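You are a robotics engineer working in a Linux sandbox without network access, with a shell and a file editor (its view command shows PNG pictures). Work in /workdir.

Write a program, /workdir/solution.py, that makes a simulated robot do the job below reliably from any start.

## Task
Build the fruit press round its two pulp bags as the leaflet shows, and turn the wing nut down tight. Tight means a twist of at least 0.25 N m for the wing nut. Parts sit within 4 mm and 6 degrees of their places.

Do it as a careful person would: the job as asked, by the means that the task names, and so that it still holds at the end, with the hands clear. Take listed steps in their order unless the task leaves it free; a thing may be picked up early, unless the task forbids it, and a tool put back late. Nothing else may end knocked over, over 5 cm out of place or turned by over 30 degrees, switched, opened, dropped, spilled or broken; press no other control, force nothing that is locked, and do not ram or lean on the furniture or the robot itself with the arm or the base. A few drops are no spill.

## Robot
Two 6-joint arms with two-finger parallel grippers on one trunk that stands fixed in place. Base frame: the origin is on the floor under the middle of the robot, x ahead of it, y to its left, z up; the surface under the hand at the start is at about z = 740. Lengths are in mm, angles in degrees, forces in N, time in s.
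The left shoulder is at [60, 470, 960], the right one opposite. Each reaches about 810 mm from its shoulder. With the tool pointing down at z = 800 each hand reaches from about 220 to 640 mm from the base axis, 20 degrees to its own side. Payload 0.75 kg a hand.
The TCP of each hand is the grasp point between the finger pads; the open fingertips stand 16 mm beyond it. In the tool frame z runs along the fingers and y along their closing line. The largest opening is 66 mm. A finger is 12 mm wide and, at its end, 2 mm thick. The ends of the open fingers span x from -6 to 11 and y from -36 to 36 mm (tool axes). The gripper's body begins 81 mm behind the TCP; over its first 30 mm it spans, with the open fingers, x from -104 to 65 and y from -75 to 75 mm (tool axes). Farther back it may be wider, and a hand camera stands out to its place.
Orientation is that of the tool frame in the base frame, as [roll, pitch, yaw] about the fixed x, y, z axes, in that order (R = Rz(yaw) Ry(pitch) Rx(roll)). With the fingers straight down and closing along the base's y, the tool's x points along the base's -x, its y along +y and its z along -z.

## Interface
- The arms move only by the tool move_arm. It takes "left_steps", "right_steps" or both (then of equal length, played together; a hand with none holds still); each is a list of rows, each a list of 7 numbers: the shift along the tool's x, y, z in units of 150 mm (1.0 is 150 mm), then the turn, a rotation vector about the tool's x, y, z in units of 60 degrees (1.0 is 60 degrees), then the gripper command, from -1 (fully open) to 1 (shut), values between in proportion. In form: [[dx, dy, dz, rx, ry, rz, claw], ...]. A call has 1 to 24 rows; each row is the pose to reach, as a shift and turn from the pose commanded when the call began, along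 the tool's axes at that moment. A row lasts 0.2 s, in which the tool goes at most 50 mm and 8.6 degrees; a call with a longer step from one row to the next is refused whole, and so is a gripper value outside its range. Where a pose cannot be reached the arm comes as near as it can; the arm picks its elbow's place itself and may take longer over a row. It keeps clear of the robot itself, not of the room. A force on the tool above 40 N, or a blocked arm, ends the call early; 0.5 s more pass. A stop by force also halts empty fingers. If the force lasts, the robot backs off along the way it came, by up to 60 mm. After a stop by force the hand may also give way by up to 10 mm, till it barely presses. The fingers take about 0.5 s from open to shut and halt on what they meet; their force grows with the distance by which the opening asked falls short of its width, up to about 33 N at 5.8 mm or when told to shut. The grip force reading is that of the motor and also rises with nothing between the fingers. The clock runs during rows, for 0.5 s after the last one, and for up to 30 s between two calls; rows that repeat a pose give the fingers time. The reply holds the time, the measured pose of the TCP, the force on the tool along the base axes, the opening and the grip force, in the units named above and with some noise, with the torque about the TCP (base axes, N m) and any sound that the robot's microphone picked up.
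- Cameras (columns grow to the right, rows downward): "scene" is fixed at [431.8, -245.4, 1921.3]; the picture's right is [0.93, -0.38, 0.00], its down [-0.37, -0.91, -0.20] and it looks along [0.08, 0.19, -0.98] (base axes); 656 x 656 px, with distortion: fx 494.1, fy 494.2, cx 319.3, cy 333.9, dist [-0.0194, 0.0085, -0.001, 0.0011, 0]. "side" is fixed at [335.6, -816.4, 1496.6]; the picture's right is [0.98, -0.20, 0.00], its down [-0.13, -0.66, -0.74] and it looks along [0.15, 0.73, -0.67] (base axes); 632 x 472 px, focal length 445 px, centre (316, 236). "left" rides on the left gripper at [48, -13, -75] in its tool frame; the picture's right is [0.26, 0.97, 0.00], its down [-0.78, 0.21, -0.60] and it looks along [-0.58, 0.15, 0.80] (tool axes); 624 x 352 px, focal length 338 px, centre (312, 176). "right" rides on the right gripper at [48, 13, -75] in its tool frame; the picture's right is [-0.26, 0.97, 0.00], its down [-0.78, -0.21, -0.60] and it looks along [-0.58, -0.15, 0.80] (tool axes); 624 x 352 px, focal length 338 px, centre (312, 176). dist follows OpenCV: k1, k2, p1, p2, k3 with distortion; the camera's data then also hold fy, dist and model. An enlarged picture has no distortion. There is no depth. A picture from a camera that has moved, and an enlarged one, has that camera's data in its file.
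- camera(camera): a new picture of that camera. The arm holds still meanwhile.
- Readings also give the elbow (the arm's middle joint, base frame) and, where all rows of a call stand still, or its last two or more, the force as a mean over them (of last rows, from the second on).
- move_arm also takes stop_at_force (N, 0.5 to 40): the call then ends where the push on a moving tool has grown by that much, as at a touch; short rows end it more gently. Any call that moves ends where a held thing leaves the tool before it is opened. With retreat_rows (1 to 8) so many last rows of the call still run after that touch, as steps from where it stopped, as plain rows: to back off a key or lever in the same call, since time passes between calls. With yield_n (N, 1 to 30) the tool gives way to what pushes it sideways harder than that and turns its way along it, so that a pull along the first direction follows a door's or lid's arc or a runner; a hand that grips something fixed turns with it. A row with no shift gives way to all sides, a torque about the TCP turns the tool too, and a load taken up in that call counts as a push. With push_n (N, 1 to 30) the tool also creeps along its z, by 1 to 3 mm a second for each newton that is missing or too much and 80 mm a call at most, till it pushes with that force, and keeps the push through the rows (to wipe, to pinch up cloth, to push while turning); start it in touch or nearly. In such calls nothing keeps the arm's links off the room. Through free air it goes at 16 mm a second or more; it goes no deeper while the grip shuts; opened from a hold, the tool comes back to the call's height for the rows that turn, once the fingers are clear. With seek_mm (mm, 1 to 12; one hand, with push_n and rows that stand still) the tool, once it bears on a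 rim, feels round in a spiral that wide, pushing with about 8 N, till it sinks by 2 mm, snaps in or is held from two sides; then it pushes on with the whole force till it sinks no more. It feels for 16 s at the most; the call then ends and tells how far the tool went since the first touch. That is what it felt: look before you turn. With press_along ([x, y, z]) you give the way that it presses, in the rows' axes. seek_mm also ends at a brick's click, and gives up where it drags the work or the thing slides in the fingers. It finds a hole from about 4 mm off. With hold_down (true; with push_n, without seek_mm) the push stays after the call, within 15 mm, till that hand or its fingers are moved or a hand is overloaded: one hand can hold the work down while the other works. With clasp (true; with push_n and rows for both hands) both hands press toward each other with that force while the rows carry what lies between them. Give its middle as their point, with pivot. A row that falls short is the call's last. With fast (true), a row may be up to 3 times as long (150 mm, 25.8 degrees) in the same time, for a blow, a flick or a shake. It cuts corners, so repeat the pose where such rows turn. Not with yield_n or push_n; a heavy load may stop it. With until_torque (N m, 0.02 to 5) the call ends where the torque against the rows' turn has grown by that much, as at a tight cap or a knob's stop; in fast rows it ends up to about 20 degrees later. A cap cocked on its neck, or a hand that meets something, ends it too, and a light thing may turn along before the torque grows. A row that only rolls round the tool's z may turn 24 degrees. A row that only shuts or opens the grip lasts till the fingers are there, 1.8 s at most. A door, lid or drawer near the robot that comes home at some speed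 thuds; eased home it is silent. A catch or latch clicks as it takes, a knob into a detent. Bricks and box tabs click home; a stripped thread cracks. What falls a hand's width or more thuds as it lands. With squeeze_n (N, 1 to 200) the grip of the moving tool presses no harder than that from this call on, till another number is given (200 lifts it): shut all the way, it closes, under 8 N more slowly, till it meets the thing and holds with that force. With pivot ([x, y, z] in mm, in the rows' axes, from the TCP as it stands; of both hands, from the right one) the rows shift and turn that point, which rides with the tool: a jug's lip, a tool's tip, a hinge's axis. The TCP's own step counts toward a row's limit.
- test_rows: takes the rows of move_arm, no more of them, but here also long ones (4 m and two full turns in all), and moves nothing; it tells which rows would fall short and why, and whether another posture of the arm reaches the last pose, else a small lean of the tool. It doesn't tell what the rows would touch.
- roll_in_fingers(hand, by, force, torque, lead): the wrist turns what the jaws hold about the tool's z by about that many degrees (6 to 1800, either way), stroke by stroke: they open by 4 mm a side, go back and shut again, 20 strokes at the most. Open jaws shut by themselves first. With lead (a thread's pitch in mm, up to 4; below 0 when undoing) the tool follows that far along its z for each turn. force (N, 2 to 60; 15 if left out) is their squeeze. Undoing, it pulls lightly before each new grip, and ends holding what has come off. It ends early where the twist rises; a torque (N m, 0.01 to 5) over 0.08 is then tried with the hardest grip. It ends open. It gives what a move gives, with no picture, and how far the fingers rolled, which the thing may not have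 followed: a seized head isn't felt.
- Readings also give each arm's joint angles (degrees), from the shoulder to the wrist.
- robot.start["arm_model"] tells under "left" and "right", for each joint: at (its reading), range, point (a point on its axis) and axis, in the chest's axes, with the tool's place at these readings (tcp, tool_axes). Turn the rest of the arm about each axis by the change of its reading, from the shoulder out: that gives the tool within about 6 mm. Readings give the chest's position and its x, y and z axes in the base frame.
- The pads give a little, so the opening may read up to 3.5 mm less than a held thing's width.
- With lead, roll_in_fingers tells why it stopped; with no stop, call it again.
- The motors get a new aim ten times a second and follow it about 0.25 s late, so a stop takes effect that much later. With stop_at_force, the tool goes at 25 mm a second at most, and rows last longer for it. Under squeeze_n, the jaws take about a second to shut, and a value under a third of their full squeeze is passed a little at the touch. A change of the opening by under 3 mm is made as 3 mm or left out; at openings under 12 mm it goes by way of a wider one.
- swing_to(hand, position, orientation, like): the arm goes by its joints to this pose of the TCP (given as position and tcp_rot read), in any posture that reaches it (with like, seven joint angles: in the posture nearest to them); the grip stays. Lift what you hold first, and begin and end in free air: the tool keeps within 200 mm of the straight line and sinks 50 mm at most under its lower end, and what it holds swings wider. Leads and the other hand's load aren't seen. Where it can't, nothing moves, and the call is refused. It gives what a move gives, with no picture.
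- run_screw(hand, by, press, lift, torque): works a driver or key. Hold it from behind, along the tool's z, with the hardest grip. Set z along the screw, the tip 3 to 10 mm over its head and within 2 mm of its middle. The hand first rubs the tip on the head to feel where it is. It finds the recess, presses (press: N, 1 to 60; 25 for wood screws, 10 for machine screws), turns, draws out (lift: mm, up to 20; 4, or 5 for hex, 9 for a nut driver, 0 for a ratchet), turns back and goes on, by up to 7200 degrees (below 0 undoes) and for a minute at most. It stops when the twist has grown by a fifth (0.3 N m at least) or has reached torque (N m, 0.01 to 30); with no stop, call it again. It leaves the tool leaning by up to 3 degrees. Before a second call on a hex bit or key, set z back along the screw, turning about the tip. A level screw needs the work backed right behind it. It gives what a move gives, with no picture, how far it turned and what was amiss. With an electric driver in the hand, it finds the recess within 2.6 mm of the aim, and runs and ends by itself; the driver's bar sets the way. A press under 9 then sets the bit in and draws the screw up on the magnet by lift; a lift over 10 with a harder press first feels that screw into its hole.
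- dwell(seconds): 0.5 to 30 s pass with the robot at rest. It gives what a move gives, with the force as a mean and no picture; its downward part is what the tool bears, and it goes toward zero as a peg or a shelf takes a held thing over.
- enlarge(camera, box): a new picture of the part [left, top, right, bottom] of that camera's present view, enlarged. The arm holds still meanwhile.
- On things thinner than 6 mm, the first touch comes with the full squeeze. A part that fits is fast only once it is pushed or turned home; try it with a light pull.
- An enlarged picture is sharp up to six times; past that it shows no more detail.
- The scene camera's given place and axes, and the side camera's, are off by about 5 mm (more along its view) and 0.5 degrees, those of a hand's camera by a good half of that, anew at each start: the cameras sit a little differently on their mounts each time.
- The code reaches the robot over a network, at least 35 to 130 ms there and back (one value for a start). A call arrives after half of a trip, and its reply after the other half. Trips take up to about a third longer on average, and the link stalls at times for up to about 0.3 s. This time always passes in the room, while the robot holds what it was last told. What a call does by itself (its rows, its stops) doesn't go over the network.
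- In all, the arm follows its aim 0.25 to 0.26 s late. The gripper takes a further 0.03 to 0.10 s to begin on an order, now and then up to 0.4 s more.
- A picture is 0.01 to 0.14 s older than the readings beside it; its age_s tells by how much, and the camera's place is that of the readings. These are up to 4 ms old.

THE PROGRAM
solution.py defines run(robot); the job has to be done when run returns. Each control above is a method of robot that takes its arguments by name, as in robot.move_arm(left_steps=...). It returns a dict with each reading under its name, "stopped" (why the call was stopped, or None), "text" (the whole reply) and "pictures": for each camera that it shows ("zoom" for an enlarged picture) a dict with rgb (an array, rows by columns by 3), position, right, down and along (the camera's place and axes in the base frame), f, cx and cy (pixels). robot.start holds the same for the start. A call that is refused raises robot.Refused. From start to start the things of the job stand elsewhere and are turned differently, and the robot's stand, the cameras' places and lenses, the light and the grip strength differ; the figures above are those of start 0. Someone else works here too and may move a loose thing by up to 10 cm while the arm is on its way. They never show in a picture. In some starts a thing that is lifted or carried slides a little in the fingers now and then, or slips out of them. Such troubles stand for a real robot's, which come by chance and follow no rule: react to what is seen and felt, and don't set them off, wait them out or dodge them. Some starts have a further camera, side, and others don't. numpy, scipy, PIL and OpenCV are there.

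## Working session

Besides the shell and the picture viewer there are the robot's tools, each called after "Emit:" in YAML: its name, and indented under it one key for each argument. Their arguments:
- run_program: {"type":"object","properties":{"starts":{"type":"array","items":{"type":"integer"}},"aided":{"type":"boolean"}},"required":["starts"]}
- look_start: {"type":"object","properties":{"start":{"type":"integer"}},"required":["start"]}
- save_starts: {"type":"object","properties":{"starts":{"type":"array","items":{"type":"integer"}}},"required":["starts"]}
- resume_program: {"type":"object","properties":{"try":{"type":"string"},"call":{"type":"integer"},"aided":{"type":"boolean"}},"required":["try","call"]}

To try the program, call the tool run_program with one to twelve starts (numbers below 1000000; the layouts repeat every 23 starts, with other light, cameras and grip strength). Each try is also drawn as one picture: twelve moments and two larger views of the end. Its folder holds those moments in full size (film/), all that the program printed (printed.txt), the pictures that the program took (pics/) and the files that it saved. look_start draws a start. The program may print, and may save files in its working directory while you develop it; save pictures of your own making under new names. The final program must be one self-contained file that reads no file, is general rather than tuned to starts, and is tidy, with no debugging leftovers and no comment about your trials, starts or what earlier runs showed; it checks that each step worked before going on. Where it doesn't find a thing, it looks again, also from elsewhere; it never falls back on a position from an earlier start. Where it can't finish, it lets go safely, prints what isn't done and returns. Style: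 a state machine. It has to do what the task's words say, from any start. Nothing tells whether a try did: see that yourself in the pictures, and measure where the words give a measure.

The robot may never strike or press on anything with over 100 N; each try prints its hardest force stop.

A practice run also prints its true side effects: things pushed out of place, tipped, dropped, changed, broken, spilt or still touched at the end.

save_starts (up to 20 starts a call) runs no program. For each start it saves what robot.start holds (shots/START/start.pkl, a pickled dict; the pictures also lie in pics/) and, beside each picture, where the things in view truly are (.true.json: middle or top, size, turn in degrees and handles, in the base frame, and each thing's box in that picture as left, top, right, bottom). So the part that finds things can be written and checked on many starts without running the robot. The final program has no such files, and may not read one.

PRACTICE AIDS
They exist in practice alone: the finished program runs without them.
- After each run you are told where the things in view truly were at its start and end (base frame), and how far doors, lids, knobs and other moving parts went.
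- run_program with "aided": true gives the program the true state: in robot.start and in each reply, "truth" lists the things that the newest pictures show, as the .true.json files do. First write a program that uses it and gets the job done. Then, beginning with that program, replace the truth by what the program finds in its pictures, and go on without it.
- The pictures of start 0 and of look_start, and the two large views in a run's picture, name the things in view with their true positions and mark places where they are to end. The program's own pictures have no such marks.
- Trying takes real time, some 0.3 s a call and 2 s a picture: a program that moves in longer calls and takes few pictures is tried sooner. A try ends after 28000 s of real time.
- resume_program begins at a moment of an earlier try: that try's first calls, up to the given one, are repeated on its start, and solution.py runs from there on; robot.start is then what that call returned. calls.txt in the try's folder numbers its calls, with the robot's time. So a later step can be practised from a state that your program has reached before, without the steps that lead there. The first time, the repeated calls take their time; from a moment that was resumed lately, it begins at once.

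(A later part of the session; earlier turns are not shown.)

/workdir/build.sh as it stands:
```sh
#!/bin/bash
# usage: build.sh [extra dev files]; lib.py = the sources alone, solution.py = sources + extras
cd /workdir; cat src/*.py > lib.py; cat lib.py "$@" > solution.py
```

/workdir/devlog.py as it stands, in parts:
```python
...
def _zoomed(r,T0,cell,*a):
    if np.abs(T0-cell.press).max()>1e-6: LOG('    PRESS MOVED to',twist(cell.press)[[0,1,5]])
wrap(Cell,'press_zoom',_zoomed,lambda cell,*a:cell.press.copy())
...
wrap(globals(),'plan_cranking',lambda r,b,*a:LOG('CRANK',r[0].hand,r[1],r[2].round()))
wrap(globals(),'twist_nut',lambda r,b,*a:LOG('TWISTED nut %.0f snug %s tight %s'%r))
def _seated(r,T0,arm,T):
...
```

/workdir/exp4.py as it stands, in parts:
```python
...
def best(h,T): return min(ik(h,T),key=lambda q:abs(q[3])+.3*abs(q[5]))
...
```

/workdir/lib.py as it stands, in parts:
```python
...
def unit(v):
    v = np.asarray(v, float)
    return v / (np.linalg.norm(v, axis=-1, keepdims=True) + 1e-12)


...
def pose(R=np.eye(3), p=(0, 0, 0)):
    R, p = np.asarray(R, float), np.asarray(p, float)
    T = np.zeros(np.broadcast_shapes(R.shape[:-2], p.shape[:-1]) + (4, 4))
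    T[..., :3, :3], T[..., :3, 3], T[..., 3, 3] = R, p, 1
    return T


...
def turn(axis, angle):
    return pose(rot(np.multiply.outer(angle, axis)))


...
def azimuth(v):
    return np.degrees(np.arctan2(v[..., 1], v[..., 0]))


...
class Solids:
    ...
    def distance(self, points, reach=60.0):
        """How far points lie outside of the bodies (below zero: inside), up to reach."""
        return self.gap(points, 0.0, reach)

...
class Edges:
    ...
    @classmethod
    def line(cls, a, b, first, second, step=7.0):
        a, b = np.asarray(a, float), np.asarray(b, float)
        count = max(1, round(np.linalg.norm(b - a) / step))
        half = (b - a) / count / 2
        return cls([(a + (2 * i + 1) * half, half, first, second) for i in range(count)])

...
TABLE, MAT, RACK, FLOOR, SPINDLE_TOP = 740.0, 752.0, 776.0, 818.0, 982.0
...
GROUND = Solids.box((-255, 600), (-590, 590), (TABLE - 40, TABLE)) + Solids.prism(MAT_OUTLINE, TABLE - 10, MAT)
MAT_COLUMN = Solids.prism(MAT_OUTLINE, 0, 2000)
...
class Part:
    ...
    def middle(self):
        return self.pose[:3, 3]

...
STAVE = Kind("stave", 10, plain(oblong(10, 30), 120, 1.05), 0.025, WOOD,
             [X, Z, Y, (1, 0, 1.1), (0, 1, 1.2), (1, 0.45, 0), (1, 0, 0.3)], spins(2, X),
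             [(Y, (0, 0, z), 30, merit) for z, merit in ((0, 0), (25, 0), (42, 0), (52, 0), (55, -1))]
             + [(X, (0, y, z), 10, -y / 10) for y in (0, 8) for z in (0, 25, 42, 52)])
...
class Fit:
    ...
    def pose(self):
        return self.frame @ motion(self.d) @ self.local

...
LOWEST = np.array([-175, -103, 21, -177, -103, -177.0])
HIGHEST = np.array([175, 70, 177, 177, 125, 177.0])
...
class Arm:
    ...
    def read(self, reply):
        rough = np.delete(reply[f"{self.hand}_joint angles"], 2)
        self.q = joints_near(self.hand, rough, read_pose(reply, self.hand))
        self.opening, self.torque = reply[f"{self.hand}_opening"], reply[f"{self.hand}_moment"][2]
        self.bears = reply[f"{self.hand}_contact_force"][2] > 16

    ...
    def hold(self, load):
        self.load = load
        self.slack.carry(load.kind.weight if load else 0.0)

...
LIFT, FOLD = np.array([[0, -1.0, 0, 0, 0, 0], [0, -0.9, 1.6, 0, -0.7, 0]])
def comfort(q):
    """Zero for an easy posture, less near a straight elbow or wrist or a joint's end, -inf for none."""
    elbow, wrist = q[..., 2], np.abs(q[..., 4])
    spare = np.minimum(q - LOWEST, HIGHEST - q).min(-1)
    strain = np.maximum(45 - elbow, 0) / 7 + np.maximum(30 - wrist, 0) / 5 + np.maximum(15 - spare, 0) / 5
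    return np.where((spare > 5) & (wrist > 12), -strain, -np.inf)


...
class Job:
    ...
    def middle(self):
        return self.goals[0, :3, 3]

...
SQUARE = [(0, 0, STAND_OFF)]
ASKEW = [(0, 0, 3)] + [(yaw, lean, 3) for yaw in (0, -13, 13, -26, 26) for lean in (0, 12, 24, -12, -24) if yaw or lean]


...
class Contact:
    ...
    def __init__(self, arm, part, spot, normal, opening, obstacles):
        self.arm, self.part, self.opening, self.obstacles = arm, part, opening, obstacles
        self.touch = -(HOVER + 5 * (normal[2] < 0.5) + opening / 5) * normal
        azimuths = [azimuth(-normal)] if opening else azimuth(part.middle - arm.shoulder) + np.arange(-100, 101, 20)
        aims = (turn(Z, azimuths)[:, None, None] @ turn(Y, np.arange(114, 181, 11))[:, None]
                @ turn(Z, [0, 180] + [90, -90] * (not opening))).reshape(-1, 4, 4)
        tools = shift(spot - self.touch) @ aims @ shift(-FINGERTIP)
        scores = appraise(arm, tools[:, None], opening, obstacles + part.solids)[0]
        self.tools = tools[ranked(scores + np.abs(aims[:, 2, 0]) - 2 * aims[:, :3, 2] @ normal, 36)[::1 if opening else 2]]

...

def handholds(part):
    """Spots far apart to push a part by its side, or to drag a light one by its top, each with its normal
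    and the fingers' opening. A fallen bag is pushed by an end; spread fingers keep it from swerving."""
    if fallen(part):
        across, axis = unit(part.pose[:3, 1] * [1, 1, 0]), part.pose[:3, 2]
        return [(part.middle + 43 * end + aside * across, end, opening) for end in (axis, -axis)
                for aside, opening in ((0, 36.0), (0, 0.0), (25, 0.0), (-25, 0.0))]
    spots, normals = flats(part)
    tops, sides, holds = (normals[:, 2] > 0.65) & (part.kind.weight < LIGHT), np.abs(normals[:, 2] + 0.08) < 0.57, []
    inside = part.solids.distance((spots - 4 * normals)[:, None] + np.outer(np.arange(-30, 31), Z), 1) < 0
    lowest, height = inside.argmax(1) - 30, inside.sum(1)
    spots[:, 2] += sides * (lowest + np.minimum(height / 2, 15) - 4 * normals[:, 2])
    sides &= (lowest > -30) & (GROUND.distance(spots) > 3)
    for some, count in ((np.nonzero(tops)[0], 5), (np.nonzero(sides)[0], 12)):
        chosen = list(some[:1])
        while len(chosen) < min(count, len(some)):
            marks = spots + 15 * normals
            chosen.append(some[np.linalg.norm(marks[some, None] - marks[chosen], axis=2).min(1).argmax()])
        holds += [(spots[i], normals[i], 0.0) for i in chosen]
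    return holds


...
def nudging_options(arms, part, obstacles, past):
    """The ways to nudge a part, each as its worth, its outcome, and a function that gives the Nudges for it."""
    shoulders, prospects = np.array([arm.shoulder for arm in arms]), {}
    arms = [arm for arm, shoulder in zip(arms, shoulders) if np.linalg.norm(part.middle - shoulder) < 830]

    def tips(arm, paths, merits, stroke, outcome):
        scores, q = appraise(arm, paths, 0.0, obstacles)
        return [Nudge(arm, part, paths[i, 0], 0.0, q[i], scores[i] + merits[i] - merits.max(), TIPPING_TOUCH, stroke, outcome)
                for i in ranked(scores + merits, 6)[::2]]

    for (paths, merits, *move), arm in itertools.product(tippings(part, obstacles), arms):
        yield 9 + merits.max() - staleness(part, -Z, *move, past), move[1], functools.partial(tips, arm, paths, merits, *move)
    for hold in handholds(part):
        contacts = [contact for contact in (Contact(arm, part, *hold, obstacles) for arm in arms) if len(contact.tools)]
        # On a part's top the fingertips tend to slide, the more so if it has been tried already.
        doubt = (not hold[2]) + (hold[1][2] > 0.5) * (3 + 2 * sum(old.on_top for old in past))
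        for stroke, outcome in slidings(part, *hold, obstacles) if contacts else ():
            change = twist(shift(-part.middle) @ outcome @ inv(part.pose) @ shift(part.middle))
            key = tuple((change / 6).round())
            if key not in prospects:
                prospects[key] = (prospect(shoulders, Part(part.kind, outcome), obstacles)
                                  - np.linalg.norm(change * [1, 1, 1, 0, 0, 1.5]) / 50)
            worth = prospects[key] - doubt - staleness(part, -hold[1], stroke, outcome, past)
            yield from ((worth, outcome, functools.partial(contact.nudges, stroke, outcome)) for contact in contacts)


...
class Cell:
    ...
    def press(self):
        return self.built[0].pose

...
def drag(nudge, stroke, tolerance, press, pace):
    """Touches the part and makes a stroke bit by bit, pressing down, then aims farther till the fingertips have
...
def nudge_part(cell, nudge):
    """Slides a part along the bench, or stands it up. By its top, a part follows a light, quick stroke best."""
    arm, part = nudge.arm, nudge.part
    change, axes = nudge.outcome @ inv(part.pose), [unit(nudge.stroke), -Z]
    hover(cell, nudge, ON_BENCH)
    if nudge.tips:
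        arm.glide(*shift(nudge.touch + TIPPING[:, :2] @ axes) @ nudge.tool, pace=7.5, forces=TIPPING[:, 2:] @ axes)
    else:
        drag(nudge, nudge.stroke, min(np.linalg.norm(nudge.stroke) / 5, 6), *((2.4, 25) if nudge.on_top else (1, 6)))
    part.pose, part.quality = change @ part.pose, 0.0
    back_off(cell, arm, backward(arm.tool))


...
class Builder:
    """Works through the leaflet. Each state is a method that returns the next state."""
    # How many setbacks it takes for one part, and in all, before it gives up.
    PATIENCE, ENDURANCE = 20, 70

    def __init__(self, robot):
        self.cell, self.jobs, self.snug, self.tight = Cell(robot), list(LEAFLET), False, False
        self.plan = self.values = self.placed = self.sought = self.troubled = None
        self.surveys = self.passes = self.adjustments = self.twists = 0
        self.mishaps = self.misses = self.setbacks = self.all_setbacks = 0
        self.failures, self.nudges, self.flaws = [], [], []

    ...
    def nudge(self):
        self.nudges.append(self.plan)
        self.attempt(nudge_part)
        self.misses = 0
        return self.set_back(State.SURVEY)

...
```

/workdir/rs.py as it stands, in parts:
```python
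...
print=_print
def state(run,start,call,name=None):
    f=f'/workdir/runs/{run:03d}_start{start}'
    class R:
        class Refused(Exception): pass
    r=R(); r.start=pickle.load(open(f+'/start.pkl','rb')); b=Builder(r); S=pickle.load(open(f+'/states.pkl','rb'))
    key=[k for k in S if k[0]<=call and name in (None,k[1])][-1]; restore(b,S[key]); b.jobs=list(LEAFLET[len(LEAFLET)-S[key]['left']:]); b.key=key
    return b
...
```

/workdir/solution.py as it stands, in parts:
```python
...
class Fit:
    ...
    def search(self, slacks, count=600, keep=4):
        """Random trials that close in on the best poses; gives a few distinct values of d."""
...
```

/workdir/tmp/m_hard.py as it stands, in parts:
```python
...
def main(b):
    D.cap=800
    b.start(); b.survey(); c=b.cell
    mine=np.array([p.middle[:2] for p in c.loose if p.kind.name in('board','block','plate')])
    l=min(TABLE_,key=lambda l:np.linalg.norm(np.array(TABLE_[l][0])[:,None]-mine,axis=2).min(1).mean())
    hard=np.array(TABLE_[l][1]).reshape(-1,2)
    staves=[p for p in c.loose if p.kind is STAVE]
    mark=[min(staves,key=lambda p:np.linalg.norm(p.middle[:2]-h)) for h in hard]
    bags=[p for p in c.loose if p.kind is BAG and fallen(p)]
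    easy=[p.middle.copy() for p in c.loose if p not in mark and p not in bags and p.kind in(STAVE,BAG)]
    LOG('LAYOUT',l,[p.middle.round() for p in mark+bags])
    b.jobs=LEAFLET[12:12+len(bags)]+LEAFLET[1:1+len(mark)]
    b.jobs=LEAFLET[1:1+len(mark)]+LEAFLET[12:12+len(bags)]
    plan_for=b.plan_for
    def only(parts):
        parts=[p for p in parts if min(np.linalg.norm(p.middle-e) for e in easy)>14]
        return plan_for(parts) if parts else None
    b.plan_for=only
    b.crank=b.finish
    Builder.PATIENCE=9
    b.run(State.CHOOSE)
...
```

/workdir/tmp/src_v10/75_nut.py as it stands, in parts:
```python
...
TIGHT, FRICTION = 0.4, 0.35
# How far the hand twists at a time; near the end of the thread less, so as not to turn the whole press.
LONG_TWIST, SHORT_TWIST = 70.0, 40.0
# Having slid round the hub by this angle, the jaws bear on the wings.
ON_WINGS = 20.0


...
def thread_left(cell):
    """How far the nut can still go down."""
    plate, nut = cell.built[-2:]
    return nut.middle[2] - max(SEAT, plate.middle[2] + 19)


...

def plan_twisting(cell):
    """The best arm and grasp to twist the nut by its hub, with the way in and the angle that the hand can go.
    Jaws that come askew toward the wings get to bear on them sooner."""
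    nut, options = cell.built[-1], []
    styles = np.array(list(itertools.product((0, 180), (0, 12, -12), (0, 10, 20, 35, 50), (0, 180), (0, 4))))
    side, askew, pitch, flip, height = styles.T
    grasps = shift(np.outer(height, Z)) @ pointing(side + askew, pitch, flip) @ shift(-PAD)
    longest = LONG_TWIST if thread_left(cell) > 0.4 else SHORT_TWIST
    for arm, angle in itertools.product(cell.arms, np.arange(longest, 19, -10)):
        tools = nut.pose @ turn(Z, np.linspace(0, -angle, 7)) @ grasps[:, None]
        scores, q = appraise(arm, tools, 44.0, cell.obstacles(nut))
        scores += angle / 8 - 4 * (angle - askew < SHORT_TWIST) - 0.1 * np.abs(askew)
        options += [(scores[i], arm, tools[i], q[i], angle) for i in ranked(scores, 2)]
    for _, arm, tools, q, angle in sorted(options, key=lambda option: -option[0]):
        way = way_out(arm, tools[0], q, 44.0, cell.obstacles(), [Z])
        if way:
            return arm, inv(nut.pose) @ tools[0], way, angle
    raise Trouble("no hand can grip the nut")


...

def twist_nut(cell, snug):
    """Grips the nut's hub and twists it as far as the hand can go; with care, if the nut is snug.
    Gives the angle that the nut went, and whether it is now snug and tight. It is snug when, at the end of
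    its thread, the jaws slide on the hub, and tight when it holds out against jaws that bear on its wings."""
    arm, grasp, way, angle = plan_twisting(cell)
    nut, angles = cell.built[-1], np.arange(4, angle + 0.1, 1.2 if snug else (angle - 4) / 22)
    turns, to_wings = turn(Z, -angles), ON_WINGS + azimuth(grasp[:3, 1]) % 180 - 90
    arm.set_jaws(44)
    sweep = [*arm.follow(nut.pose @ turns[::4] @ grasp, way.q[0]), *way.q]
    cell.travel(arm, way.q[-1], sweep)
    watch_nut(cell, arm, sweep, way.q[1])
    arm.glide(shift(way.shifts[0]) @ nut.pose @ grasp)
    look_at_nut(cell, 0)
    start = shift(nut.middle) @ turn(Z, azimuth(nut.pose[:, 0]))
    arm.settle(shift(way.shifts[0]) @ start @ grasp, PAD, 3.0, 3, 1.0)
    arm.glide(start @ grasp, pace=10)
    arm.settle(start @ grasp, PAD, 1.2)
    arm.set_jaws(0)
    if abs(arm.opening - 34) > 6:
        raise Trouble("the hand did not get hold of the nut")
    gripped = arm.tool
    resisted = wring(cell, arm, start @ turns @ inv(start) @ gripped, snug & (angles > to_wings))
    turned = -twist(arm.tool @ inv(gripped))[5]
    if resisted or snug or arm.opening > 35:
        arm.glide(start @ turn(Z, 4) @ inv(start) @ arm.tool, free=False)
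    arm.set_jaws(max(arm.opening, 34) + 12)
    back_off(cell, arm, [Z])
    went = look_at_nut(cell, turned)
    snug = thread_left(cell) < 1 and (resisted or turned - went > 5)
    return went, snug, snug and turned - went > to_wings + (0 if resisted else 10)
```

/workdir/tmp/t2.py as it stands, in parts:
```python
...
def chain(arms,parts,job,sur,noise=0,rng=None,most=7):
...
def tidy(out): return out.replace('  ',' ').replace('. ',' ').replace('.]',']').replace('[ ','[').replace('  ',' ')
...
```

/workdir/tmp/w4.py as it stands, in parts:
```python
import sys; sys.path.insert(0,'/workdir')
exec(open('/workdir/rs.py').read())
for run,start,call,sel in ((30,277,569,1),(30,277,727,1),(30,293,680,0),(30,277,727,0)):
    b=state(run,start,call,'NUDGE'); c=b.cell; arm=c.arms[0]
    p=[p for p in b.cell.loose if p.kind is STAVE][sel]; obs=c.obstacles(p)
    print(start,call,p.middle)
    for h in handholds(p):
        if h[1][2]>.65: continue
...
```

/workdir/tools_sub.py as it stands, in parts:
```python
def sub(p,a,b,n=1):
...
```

```bash
cd /workdir && cat tools_sub.py && cat > tmp/ed.py <<'E'
from tools_sub import *
sub('52','''def handholds(part):
    """Spots far apart''','''def flanks(stave):
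    """Spots round a lying stave, however it is tilted, each with the level normal of its outline."""
    axis, corners = stave.pose[:3, 2], stave.kind.corners @ stave.pose[:3, :3].T
    along, across = unit([axis * [1, 1, 0], np.cross(Z, axis)])
    for normal, station in ((along, 0), (-along, 0), *itertools.product((across, -across), (-54, -30, 0, 30, 54))):
        face = corners[np.argsort(corners @ normal)[-4:]]
        spot = stave.middle + face.mean(0) + station * axis + np.ptp(face @ normal) / 2 * (normal - Z)
        ground = MAT if MAT_COLUMN.distance(spot + np.outer((0, 8), normal)).min() < 6 else TABLE
        if spot[2] > ground - 0.5:
            yield np.append(spot[:2], max(spot[2], ground + 4.5)), normal, 0.0


def handholds(part):
    """Spots far apart''')
sub('52','''    sides &= (lowest > -30) & (GROUND.distance(spots) > 3)
''','''    sides &= (lowest > -30) & (GROUND.distance(spots) > 3)
    if part.kind is STAVE and abs(part.pose[2, 2]) < 0.3:
        sides[:], holds = False, list(flanks(part))
''')
sub('52','''        # On a part's top the fingertips tend to slide, the more so if it has been tried already.
        doubt = (not hold[2]) + (hold[1][2] > 0.5) * (3 + 2 * sum(old.on_top for old in past))
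''','''        # On a part's top the fingertips tend to slide, the more so if it slopes or has been tried already.
        doubt = (not hold[2]) + (hold[1][2] > 0.5) * (3 + 150 * (1 - hold[1][2]) + sum(old.on_top for old in past))
''')
sub('50','''    spare = np.minimum(q - LOWEST, HIGHEST - q).min(-1)
''','''    # The upper arm sags toward the end of its range, so it is never aimed there.
    spare = np.minimum(q - LOWEST, HIGHEST - 3 * LIFT - q).min(-1)
''')
sub('50','''ASKEW = [(0, 0, 3)] + [(yaw, lean, 3) for yaw in (0, -13, 13, -26, 26) for lean in (0, 12, 24, -12, -24) if yaw or lean]
''','''ASKEW = [(yaw, lean, 3) for yaw in (0, -13, 13, -26, 26, -39, 39) for lean in (0, 12, 24, -12, -24) if np.hypot(yaw, lean) < 42]
''')
E
PYTHONPATH=. python tmp/ed.py && ./build.sh && cat > tmp/w5.py <<'E'
import sys; sys.path.insert(0,'/workdir')
exec(open('/workdir/rs.py').read())
src=open('/workdir/tmp/t2.py').read(); exec(src[src.index('def line'):src.index('def go')])
from multiprocessing import Pool
CASES=((30,277,525,0),(30,277,525,1),(30,277,569,1),(30,277,727,1),(30,293,680,0),(30,277,727,0))
def one(a):
    run,start,call,sel=a
    b=state(run,start,call,'NUDGE'); c=b.cell
    p=[p for p in b.cell.loose if p.kind is STAVE][sel]
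    c.loose=[q for q in c.loose if q.kind is not STAVE or q is p]
    head=f'{start} {call} {p.middle.round()}'
    return tidy(head+chain(c.arms,[p],b.job,c.obstacles,float(os.environ.get('NOISE',0)),np.random.default_rng(1),5)[1])
for o in Pool(2).imap(one,CASES): print(o,flush=True)
E
python - <<'E'
exec(open('/workdir/lib.py').read()); print(len(STAVE.corners))
E
timeout 570 python tmp/w4.py 2>&1 | sed -E 's/\[ +/[/g; s/ +/ /g; s/\. / /g; s/\.\]/]/g; s/, /,/g; s/array//g' | awk '!/tools 0/'
```

```text
def sub(p,a,b,n=1):
    p=p if '/' in p or p.endswith('.py') else __import__('glob').glob(f'/workdir/src/{p}*.py')[0]
    s=open(p).read(); assert s.count(a)>=1,(p,a); open(p,'w').write(s.replace(a,b) if n==0 else s.replace(a,b,n))
def swap(p,start,end,new):
    """replace from the text start up to (not including) the text end"""
    p=p if '/' in p or p.endswith('.py') else __import__('glob').glob(f'/workdir/src/{p}*.py')[0]
    s=open(p).read(); i=s.index(start); j=s.index(end,i+1) if end else len(s); open(p,'w').write(s[:i]+new+s[j:])
8
277 569 [123.5 339.5 753.3]
 [124 279 751] [0 -1 -0] tools 6 slid 15 ok 12 way 4
 [123 400 755] [-0 1 0] tools 18 slid 13 ok 12 way 4
 [138 394 744] [1 0 -0] tools 6 slid 0 ok 0 way 0
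 [138 370 744] [1 0 -0] tools 6 slid 0 ok 0 way 0
 [138 340 744] [1 0 -0] tools 6 slid 0 ok 0 way 0
 [139 310 744] [1 0 -0] tools 2 slid 0 ok 0 way 0
 [139 286 744] [1 0 -0] tools 2 slid 0 ok 0 way 0
 [108 393 761] [-1 -0 0] tools 18 slid 17 ok 15 way 4
 [108 369 760] [-1 -0 0] tools 18 slid 18 ok 15 way 4
 [109 339 759] [-1 -0 0] tools 2 slid 21 ok 4 way 4
 [109 285 758] [-1 -0 0] tools 4 slid 17 ok 7 way 4
277 727 [128.3 141.3 752.5]
 [129 202 751] [0 1 -0] tools 3 slid 19 ok 3 way 3
 [114 196 756] [-1 0 -0] tools 1 slid 17 ok 0 way 0
 [113 172 756] [-1 0 -0] tools 2 slid 18 ok 0 way 0
 [112 112 757] [-1 0 -0] tools 2 slid 18 ok 0 way 0
293 680 [121.1 226.2 754.1]
 [121 166 754] [-0 -1 -0] tools 2 slid 15 ok 12 way 4
 [121 286 754] [0 1 0] tools 18 slid 15 ok 14 way 4
 [135 280 744] [1 -0 0] tools 12 slid 0 ok 0 way 0
 [135 256 744] [1 -0 0] tools 8 slid 0 ok 0 way 0
 [135 226 744] [1 -0 0] tools 7 slid 0 ok 0 way 0
 [135 196 744] [1 -0 0] tools 2 slid 0 ok 0 way 0
 [135 172 744] [1 -0 0] tools 2 slid 0 ok 0 way 0
 [107 280 761] [-1 0 -0] tools 18 slid 16 ok 12 way 4
 [107 226 761] [-1 0 -0] tools 7 slid 21 ok 15 way 4
 [107 196 761] [-1 0 -0] tools 3 slid 18 ok 8 way 4
277 727 [204.8 304.6 745.4]
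 [198 364 746] [-0.1 1 0 ] tools 2 slid 19 ok 1 way 1
 [183 356 745] [-1 -0.1 0 ] tools 7 slid 15 ok 1 way 1
 [186 333 745] [-1 -0.1 0 ] tools 4 slid 13 ok 0 way 0
 [190 303 745] [-1 -0.1 0 ] tools 1 slid 11 ok 0 way 0
```

```bash
cd /workdir && timeout 570 python tmp/w5.py 2>&1
```

```text
277 525 [109 144 757]
 side l tip[134 212 757] dir[0.5 -0.2 -0.8] q3 51 stroke[-16 -12 -0] to [99 130 757] ax[-0.2 -1 0 ] sc -17.3 25s -> take 5 lean False
277 525 [111 296 757] -> take 2 lean False
277 569 [123 340 753]
 side l tip[124 267 751] dir[0.5 0.1 -0.8] q3 59 stroke[36 120 0] to [128 450 745] ax[0.5 -0.8 0 ] sc 0.2F 3s -> take 12 lean False
277 727 [128 141 752]
 top l tip[134 192 762] dir[0.5 -0.2 -0.8] q3 48 stroke[0 125 0] to [129 266 751] ax[-0 -1 0] sc -37.8 47s
 side l tip[127 194 752] dir[0.5 0 -0.8] q3 46 stroke[39 119 0] to [137 377 753] ax[0.5 -0.9 -0.1] sc -0.2F 4s -> take 12 lean False
293 680 [121 226 754]
 side l tip[121 154 754] dir[0.5 -0 -0.8] q3 53 stroke[37 120 0] to [126 336 754] ax[0.5 -0.8 -0.1] sc 4.2F 4s -> take 9 lean False
277 727 [205 305 745]
 top l tip[198 355 758] dir[0.6 -0.4 -0.7] q3 46 stroke[-39 119 0] to [166 423 745] ax[0.1 -1 0 ] sc -14.4 32s -> take -1 lean False
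```

```bash
cd /workdir && python - <<'E'
import glob,re,numpy as np
for d in sorted(glob.glob('runs/02[3-9]_*')):
    try: L=open(d+'/log.txt').read().split('\n')
    except: continue
    sol=open(d+'/solution.py').read()
    for i,l in enumerate(L):
        m=re.search(r'NUDGE stave nudge top stave\[(.*?)\].*tip\[(.*?)\].*stroke\[(.*?)\]',l)
        if m:
            p,t,s=[np.array(x.split(),float) for x in m.groups()]
            if not(117<p[0]<136 and 749<p[2]<756): continue
            sv=next((x for x in L[i:] if ' survey ' in x),'')
            c=[np.array(x.split(','),float) for x in re.findall(r'sta\[(.*?)\]',sv)]
            if c:
                e=min(c,key=lambda e:np.linalg.norm(e-p-s/2)); print(d[5:],p,'tip',t-p,'stroke',s,'went',e-p)
E
grep -h "drag(nudge, nudge.stroke\|force = \|^PRESSING\|def drag" runs/027_start116/solution.py runs/024_start47/solution.py runs/026_start1/solution.py
```

```text
024_start40 [121. 226. 754.] tip [ 9. 51.  9.] stroke [ 37. 114.   0.] went [2. 1. 4.]
024_start61 [131. 180. 752.] tip [ 8. 50. 11.] stroke [  0. 120.   0.] went [ 1.  8. -4.]
025_start105 [127. 371. 751.] tip [ 0. 37. 13.] stroke [ 0. 30.  0.] went [-303. -533.   61.]
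025_start105 [129. 369. 750.] tip [ 5. 50. 12.] stroke [ 0. 30.  0.] went [ 4. 29. -5.]
026_start1 [131. 334. 751.] tip [ 6. 50. 11.] stroke [20. 62.  0.] went [21. 64. -7.]
026_start1 [119. 149. 755.] tip [-36. -42.  14.] stroke [38. 12.  0.] went [ 9. -4.  7.]
026_start15 [131. 180. 751.] tip [  2. -53.  10.] stroke [16. 12.  0.] went [13. 12. -6.]
027_start116 [128. 143. 751.] tip [ 7. 50. 11.] stroke [ 39. 119.   0.] went [28. 90. -6.]
027_start128 [125. 378. 753.] tip [ 3. -2. 11.] stroke [ 0. 65.  0.] went [25. 22. -5.]
027_start130 [131. 180. 751.] tip [ 4. -2. 11.] stroke [ 39. 119.   0.] went [-10.   1.   3.]
027_start130 [121. 181. 754.] tip [ 8. 51. 10.] stroke [29. 90.  0.] went [1. 1. 0.]
027_start130 [122. 182. 754.] tip [ 8. 51.  9.] stroke [29. 90.  0.] went [ 0.  1. -1.]
027_start130 [122. 183. 753.] tip [ 8. 50.  9.] stroke [29. 90.  0.] went [73. 25.  1.]
027_start137 [126. 366. 752.] tip [-24.  49.  11.] stroke [ 91. -27.  -0.] went [24. -4. -8.]
def drag(nudge, stroke, tolerance):
    arm, force = nudge.arm, -Z * (4 if unit(nudge.touch)[2] < -0.5 else 1)
        drag(nudge, nudge.stroke, min(np.linalg.norm(nudge.stroke) / 5, 6))
def drag(nudge, stroke, tolerance):
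    arm, force = nudge.arm, -5 * Z * (unit(nudge.touch)[2] < -0.5)
        drag(nudge, nudge.stroke, 6.0)
def drag(nudge, stroke, tolerance):
    arm, force = nudge.arm, -Z * (5 if unit(nudge.touch)[2] < -0.5 else 1)
        drag(nudge, nudge.stroke, min(np.linalg.norm(nudge.stroke) / 5, 6))
```

```bash
cd /workdir && cat > tmp/ed.py <<'E'
from tools_sub import *
sub('52','''(3 + 150 * (1 - hold[1][2]) + sum(old.on_top for old in past))''','''(3 + 250 * (1 - hold[1][2]) ** 2 + sum(old.on_top for old in past))''')
sub('52','''turn(Y, np.arange(114, 181, 11))[:, None]
                @ turn''','''turn(Y, np.array([114, 125, 136, 141.5, 147, 158, 169, 180]))[:, None]
                @ turn''')
sub('70','''    """Slides a part along the bench, or stands it up. By its top, a part follows a light, quick stroke best."""''',
'''    """Slides a part along the bench, or stands it up. By its top, a part follows a light, quick stroke best,
    but one that leans needs a firm one."""''')
sub('70','''        drag(nudge, nudge.stroke, min(np.linalg.norm(nudge.stroke) / 5, 6), *((2.4, 25) if nudge.on_top else (1, 6)))
''','''        style = (1, 6) if not nudge.on_top else (2.4, 25) if unit(nudge.touch)[2] < -0.97 else (4.5, 6)
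        drag(nudge, nudge.stroke, min(np.linalg.norm(nudge.stroke) / 5, 6), *style)
''')
sub('80','PATIENCE, ENDURANCE = 20, 70','PATIENCE, ENDURANCE = 28, 70')
E
PYTHONPATH=. python tmp/ed.py && ./build.sh && (NOISE=0.6 timeout 570 python tmp/w5.py 2>&1)
```

```text
277 525 [109 144 757]
 side l tip[73 125 757] dir[0.6 -0.3 -0.8] q3 63 stroke[39 9 0] to [143 158 745] ax[-0.2 -1 0 ] sc -17.1 29s
 top l tip[143 160 757] dir[0.6 -0.2 -0.8] q3 44 stroke[0 125 0] to [145 286 751] ax[-0.3 -1 0.1] sc -22.9 22s
 top l tip[160 337 757] dir[0.5 -0.1 -0.8] q3 56 stroke[0 125 0] to [149 413 745] ax[-0.2 -1 0 ] sc -11.6 64s -> take -1 lean False
277 525 [111 296 757] -> take 2 lean False
277 569 [123 340 753]
 side l tip[124 267 751] dir[0.5 0.1 -0.8] q3 59 stroke[36 120 0] to [128 450 745] ax[0.5 -0.8 0 ] sc 0.2F 4s -> take 10 lean False
277 727 [128 141 752]
 top l tip[134 192 762] dir[0.4 -0.4 -0.8] q3 42 stroke[0 125 0] to [129 266 751] ax[-0 -1 0] sc -27.7 47s
 side l tip[120 198 756] dir[0.5 0 -0.8] q3 50 stroke[54 113 0] to [152 378 751] ax[0.4 -0.9 -0.1] sc -6.1 62s -> take 10 lean False
293 680 [121 226 754]
 side l tip[121 154 754] dir[0.5 -0 -0.8] q3 53 stroke[37 120 0] to [126 336 754] ax[0.5 -0.8 -0.1] sc 4.2F 4s -> take 11 lean False
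277 727 [205 305 745]
 top l tip[198 355 758] dir[0.6 -0.4 -0.7] q3 46 stroke[-39 119 0] to [166 423 745] ax[0.1 -1 0 ] sc -14.3 44s
 side l tip[194 373 745] dir[0.6 -0.2 -0.8] q3 50 stroke[-54 36 0] to [140 464 753] ax[-0.5 -0.9 0.1] sc -1.9F 4s -> take 11 lean False
```

```bash
cd /workdir && for s in 278 279 282 283 285 286 287 291 295 297; do echo "== $s"; awk '/ CRANK /{f=1} f' runs/030_start$s/log.txt | grep -E "TWISTED|PRESS MOVED|STOPPED|PRINT| M \[" | sed -E 's/^[0-9]+s c[0-9]+ u[0-9]+ +//; s/glide.* M \[[^,]*, [^,]*, ([^]]*)\] open (.*)/M\1\/\2/; s/STOPPED move_arm stopped in row [0-9]+ \((left|right) hand\): (.{22}).*/STOP \2/; s/TWISTED nut /|T/; s/PRESS MOVED to/PM/; s/False/-/g; s/True/+/g; s/ snug //; s/ tight //;s/PRINT.*//' | tr '\n' ' ' | sed -E 's/ +/ /g' | tail -c 620; echo; done
```

```text
== 278
M0.13/32.1 M0.2/32.1 |T70-- M0.17/32.1 M0.1/32.1 |T34+- M0.11/32.1 M0.2/32.1 M0.14/32.1 M0.16/32.1 M0.17/32.1 M0.17/32.1 M0.2/32.1 M0.22/32.1 M0.2/32.1 M0.21/32.1 M0.22/32.1 M0.21/32.1 M0.2/32.1 M0.16/32.1 M0.2/32.1 M0.22/32.1 M0.21/32.1 M0.21/32.1 M0.24/32.1 |T33+- M0.19/32.1 M0.16/32.1 M0.24/32.1 M0.24/32.1 M0.25/32.1 M0.24/32.1 M0.25/32.1 M0.25/32.1 M0.28/32.1 M0.31/32.1 M0.3/32.1 M0.24/32.1 M0.27/32.1 M0.28/32.1 M0.35/32.1 M0.39/32.1 M0.4/32.1 M0.37/32.1 M0.4/32.1 |T37-- M0.39/32.1 M0.36/32.9 |T8++ 
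== 279
M0.1/32.0 M0.14/32.0 |T70-- M0.2/33.1 M0.0/33.1 |T41-- M0.2/31.9 M0.38/31.9 |T39-- M0.27/32.0 M0.35/33.5 |T23+- M0.52/32.2 M0.26/33.5 M0.29/33.5 M0.24/33.4 M0.18/33.4 M0.23/33.3 M0.19/33.3 M0.17/33.1 M0.13/33.0 M-0.03/33.0 M0.0/32.8 M-0.02/32.5 M0.0/32.4 M0.21/32.1 M0.42/32.2 M0.49/32.2 M0.54/32.2 M0.34/32.2 M0.71/32.2 |T4++ 
== 282
M0.12/32.1 M0.17/32.1 |T69-- M0.24/32.1 M0.19/32.1 |T69-- M0.28/33.3 M0.2/33.3 |T41-- M0.14/32.1 M0.36/33.0 |T33+- M0.43/32.5 M0.34/33.7 M0.32/33.7 M0.4/33.7 M0.37/33.5 M0.58/33.7 M0.66/33.7 M0.69/33.7 M0.85/33.7 |T5++ 
== 283
M0.21/31.8 M0.31/31.8 |T70-- M0.22/31.8 M0.22/31.8 |T70-- M0.29/31.8 M0.17/31.8 |T70-- M0.08/33.2 M0.39/31.8 |T58+- M0.52/31.8 M0.46/33.2 M0.43/33.2 M0.34/33.2 M0.35/33.2 M0.31/33.6 M0.33/33.2 M0.22/33.2 M0.28/33.2 M0.27/33.2 M0.2/33.2 M0.19/33.2 M0.2/33.2 M0.1/33.2 M0.24/33.2 M0.58/33.2 M0.72/33.2 M0.76/33.2 |T9++ 
== 285
M0.23/32.0 M0.43/32.0 |T70-- M0.41/32.0 STOP the torque grew by the |T16++ 
== 286
M0.21/32.0 M0.24/32.0 |T70-- M0.16/32.0 M0.14/32.0 |T70-- M0.27/33.2 M0.19/33.2 |T41-- M0.12/32.0 M0.31/32.0 |T39-- M0.36/32.0 M0.64/32.2 |T17+- M0.43/33.5 M0.31/33.5 M0.31/33.5 M0.33/33.5 M0.56/33.5 M0.73/33.5 M0.8/33.5 |T3++ 
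== 287
M0.18/32.0 M0.31/32.0 |T70-- M0.18/32.2 M0.19/32.0 |T70-- M0.24/33.4 M0.18/33.4 |T42-- M0.15/32.2 M0.14/32.2 |T39-- M0.33/32.2 M0.54/32.2 |T27+- M0.54/32.0 M0.39/33.0 M0.47/33.1 M0.47/33.2 M0.5/33.4 M0.52/33.4 M0.47/33.4 M0.11/33.5 M0.45/33.5 M0.47/33.6 M0.35/33.6 M0.41/33.5 M0.32/33.5 M0.33/33.5 M0.45/33.5 M0.64/33.5 M0.55/33.5 M0.72/33.6 M0.51/33.6 |T17+- M0.62/32.5 M0.38/33.5 M0.38/33.5 M0.29/33.5 M0.71/33.6 M0.57/33.6 M0.93/33.7 |T3++ 
== 291
M0.23/31.9 M0.27/31.9 PM [0.7 0.3 0.1] |T70-- M0.22/31.9 M0.29/31.9 |T70-- M0.28/31.9 M0.54/31.9 |T38-- M0.58/31.9 STOP the torque grew by the |T10++ 
== 295
M0.09/32.2 M0.12/32.2 |T70-- M0.25/32.2 M0.25/32.2 |T69-- M0.23/32.2 M0.23/32.2 |T40-- M0.13/32.2 M0.31/33.3 |T26+- M0.41/32.2 M0.37/33.6 M0.35/33.6 M0.41/33.6 M0.36/33.6 M0.27/33.6 M0.28/33.6 M0.27/33.3 M0.26/33.3 M0.41/33.3 M0.52/33.3 M0.71/33.3 M0.74/33.3 M0.71/33.3 M0.64/33.3 M0.76/33.1 |T5++ 
== 297
M0.1/32.0 M0.15/32.0 |T69-- M0.17/33.1 M0.11/33.1 |T42-- M0.12/32.0 M0.36/32.0 |T40-- M0.23/32.0 M0.32/33.5 |T27+- M0.43/32.4 M0.2/33.5 M0.17/33.5 M0.19/33.5 M0.24/33.5 M0.19/33.5 M0.18/33.5 M0.15/33.1 M0.16/33.1 M0.12/33.1 M0.28/33.1 M0.39/33.1 M0.42/33.1 M0.44/33.1 M0.5/32.8 M0.43/32.4 M0.53/32.4 M0.46/32.4 M0.56/32.4 |T4++ 
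```

```bash
cd /workdir && for s in 278 285 291; do echo == $s; W=170 ./lg 30 $s | awk '/ CRANK /{f=1} f' | grep -E "TWIST|NUT asked|PRESS MOVED|STOPPED|jaws . 0| M \[" | tail -$([ $s = 278 ] && echo 34 || echo 9) | cut -d' ' -f2- | sed -E 's/miss.*F/F/' | awk 'NR%3==0 || !/glide . [0-2]mm/'; done
```

```text
== 278
c1531 glide l* 0mm F [-7 4 1] M [-0.1,-0.02,0.24] open 32.1
c1538 NUT asked 40 went 33 z 976.29 yaw 108 gap -0.06
c1538 TWISTED nut 33 snug True tight False
c1538 TWIST right dir [0.9 -0 -0.3] x [0.3 -0 0.9] q [26 55 42 73 79 88] angle 40.0
c1550 NUT asked 0 went -0 z 976.58 yaw 108 gap 0.23
c1552 jaws r 0 -> 32.1 force 22.2
c1553 glide r* 1mm F [17 9 -2] M [-0.22,0.03,0.19] open 32.1
c1554 glide r* 3mm F [10 6 -3] M [0.26,0.1,0.16] open 32.1
c1555 glide r* 0mm F [10 4 -2] M [0.07,-0.03,0.24] open 32.1
c1557 glide r* 0mm F [12 6 -3] M [-0.15,0.01,0.24] open 32.1
c1559 glide r* 0mm F [11 6 -3] M [0.02,0.01,0.25] open 32.1
c1561 glide r* 0mm F [11 7 -3] M [-0.15,0.01,0.24] open 32.1
c1563 glide r* 0mm F [10 6 -3] M [0.17,0.1,0.25] open 32.1
c1565 glide r* 1mm F [13 8 -4] M [-0.11,0.0,0.25] open 32.1
c1567 glide r* 0mm F [12 7 -3] M [-0.15,0.03,0.28] open 32.1
c1569 glide r* 0mm F [10 6 -2] M [-0.16,-0.01,0.31] open 32.1
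c1571 glide r* 0mm F [12 6 -2] M [-0.11,0.03,0.3] open 32.1
c1573 glide r* 0mm F [15 10 -4] M [0.0,0.02,0.24] open 32.1
c1575 glide r* 0mm F [12 8 -3] M [0.04,-0.07,0.27] open 32.1
c1577 glide r* 0mm F [11 8 -3] M [0.08,-0.03,0.28] open 32.1
c1579 glide r* 0mm F [12 7 -3] M [-0.07,0.1,0.35] open 32.1
c1581 glide r* 0mm F [9 6 -3] M [0.11,-0.09,0.39] open 32.1
c1583 glide r* 0mm F [9 5 -3] M [0.21,0.06,0.4] open 32.1
c1585 glide r* 0mm F [11 7 -4] M [0.01,0.03,0.37] open 32.1
c1587 glide r* 0mm F [10 7 -3] M [0.0,0.02,0.4] open 32.1
c1594 NUT asked 40 went 37 z 976.37 yaw 72 gap 0.02
c1594 TWISTED nut 37 snug False tight False
c1594 TWIST right dir [0.6 0 -0.8] x [-0.8 -0 -0.6] q [38 36 58 28 52 -42] angle 40.0
c1603 NUT asked 0 went -0 z 976.39 yaw 72 gap 0.04
c1606 jaws r 0 -> 32.1 force 22.3
c1607 glide r* 0mm F [12 7 1] M [-0.01,0.27,0.39] open 32.1
c1608 glide r* 2mm F [-3 -6 0] M [0.16,0.07,0.36] open 32.9
c1613 NUT asked 39 went 8 z 976.29 yaw 63 gap -0.06
c1613 TWISTED nut 8 snug True tight True
== 285
c1762 NUT asked 70 went 70 z 976.63 yaw 174 gap 0.28
c1762 TWISTED nut 70 snug False tight False
c1762 TWIST left dir [-0.8 -0 -0.6] x [0.6 0 -0.8] q [58 46 48 -49 60 72] angle 40.0
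c1775 NUT asked 0 went 0 z 976.33 yaw 174 gap -0.02
c1777 jaws l 0 -> 32.0 force 33.3
c1778 glide l* 0mm F [6 -14 0] M [0.23,-0.09,0.41] open 32.0
c1779 STOPPED move_arm stopped in row 23 (left hand): the torque grew by the amount asked; the commanded pose is now the measured one [([-0.18,-0.04,-0.22],[-1.7,1.
c1785 NUT asked 39 went 16 z 976.30 yaw 158 gap -0.05
c1785 TWISTED nut 16 snug True tight True
== 291
c1409 NUT asked 40 went 38 z 976.50 yaw 66 gap 0.15
c1409 TWISTED nut 38 snug False tight False
c1409 TWIST right dir [0.6 0 -0.8] x [-0.8 -0 -0.6] q [41 35 61 19 47 -36] angle 40.0
c1418 NUT asked 0 went -0 z 976.41 yaw 66 gap 0.06
c1421 jaws r 0 -> 31.9 force 32.8
c1422 glide r* 0mm F [12 8 1] M [-0.03,0.45,0.58] open 31.9
c1423 STOPPED move_arm stopped in row 23 (right hand): the torque grew by the amount asked; the commanded pose is now the measured one [([0.07,-0.06,0.07],[3.1,-1.7
c1429 NUT asked 36 went 10 z 976.49 yaw 56 gap 0.14
c1429 TWISTED nut 10 snug True tight True
```

```bash
cd /workdir && cat > tmp/ed.py <<'E'
from tools_sub import *
sub('75','''# How far the hand twists at a time; near the end of the thread less, so as not to turn the whole press.
LONG_TWIST, SHORT_TWIST = 70.0, 40.0
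# Having slid round the hub by this angle, the jaws bear on the wings.
ON_WINGS = 20.0
''','''# How far the hand twists at a time; near the end of the thread less, so as not to turn the whole press, unless with care.
LONG_TWIST, SHORT_TWIST, CAREFUL_TWIST = 70.0, 40.0, 50.0
# Having slid round the hub by the first angle, the jaws may bear on the wings; by the second, they bear hard.
ON_WINGS, HARD_ON_WINGS = 20.0, 36.0
''')
sub('75','def plan_twisting(cell):','def plan_twisting(cell, snug):')
sub('75','''    longest = LONG_TWIST if thread_left(cell) > 0.4 else SHORT_TWIST
''','''    needed = CAREFUL_TWIST if snug else SHORT_TWIST
    longest = needed if snug or thread_left(cell) < 0.4 else LONG_TWIST
''')
sub('75','4 * (angle - askew < SHORT_TWIST)','0.4 * (needed - angle + askew).clip(0)')
sub('75','def twist_nut(cell, snug):','def twist_nut(cell, careful):')
sub('75','as far as the hand can go; with care, if the nut is snug.','as far as the hand can go; it should be careful if the nut is snug.')
sub('75','plan_twisting(cell)\n    nut, angles = cell.built[-1], np.arange(4, angle + 0.1, 1.2 if snug else','plan_twisting(cell, careful)\n    nut, angles = cell.built[-1], np.arange(4, angle + 0.1, 1.2 if careful else')
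sub('75','turns, to_wings = turn(Z, -angles), ON_WINGS + azimuth(grasp[:3, 1]) % 180 - 90','turns, askew = turn(Z, -angles), azimuth(grasp[:3, 1]) % 180 - 90')
sub('75','snug & (angles > to_wings))','careful & (angles > ON_WINGS + askew))')
sub('75','if resisted or snug or arm.opening','if resisted or careful or arm.opening')
sub('75','''    return went, snug, snug and turned - went > to_wings + (0 if resisted else 10)''',
'''    slid = turned - went - askew
    return went, snug, snug and (slid > ON_WINGS if resisted else careful and slid > HARD_ON_WINGS)''')
sub('75','def plan_twisting(cell, snug):','def plan_twisting(cell, careful):')
sub('75','''CAREFUL_TWIST if snug else SHORT_TWIST
    longest = needed if snug or''','''CAREFUL_TWIST if careful else SHORT_TWIST
    longest = needed if careful or''')
E
PYTHONPATH=. python tmp/ed.py && sed -n '/^def plan_twisting/,/^def wring/p' src/75_nut.py && sed -i 's/    bags=\[p for p in c.loose if p.kind is BAG and fallen(p)\]/    bags=[]/; s/D.cap=800/D.cap=900/' tmp/m_hard.py && ./build.sh && timeout 500 ./py mock.py 9 13 2>&1 | tail -5; ./build.sh devlog.py tmp/m_hard.py
```

```text
def plan_twisting(cell, careful):
    """The best arm and grasp to twist the nut by its hub, with the way in and the angle that the hand can go.
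    Jaws that come askew toward the wings get to bear on them sooner."""
    nut, options = cell.built[-1], []
    styles = np.array(list(itertools.product((0, 180), (0, 12, -12), (0, 10, 20, 35, 50), (0, 180), (0, 4))))
    side, askew, pitch, flip, height = styles.T
    grasps = shift(np.outer(height, Z)) @ pointing(side + askew, pitch, flip) @ shift(-PAD)
    needed = CAREFUL_TWIST if careful else SHORT_TWIST
    longest = needed if careful or thread_left(cell) < 0.4 else LONG_TWIST
    for arm, angle in itertools.product(cell.arms, np.arange(longest, 19, -10)):
        tools = nut.pose @ turn(Z, np.linspace(0, -angle, 7)) @ grasps[:, None]
        scores, q = appraise(arm, tools, 44.0, cell.obstacles(nut))
        scores += angle / 8 - 0.4 * (needed - angle + askew).clip(0) - 0.1 * np.abs(askew)
        options += [(scores[i], arm, tools[i], q[i], angle) for i in ranked(scores, 2)]
    for _, arm, tools, q, angle in sorted(options, key=lambda option: -option[0]):
        way = way_out(arm, tools[0], q, 44.0, cell.obstacles(), [Z])
        if way:
            return arm, inv(nut.pose) @ tools[0], way, angle
    raise Trouble("no hand can grip the nut")


def wring(cell, arm, tools, watched):
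9: sim 1360s pics 462 calls 1216 cpu 85 | The press is built and the wing nut is tight.
13: sim 1210s pics 438 calls 1098 cpu 66 | CHOOSE: no stave is in view | EXAMINE: the bag does not show clearly in the hand | The press is built and the wing nut is tight.
```

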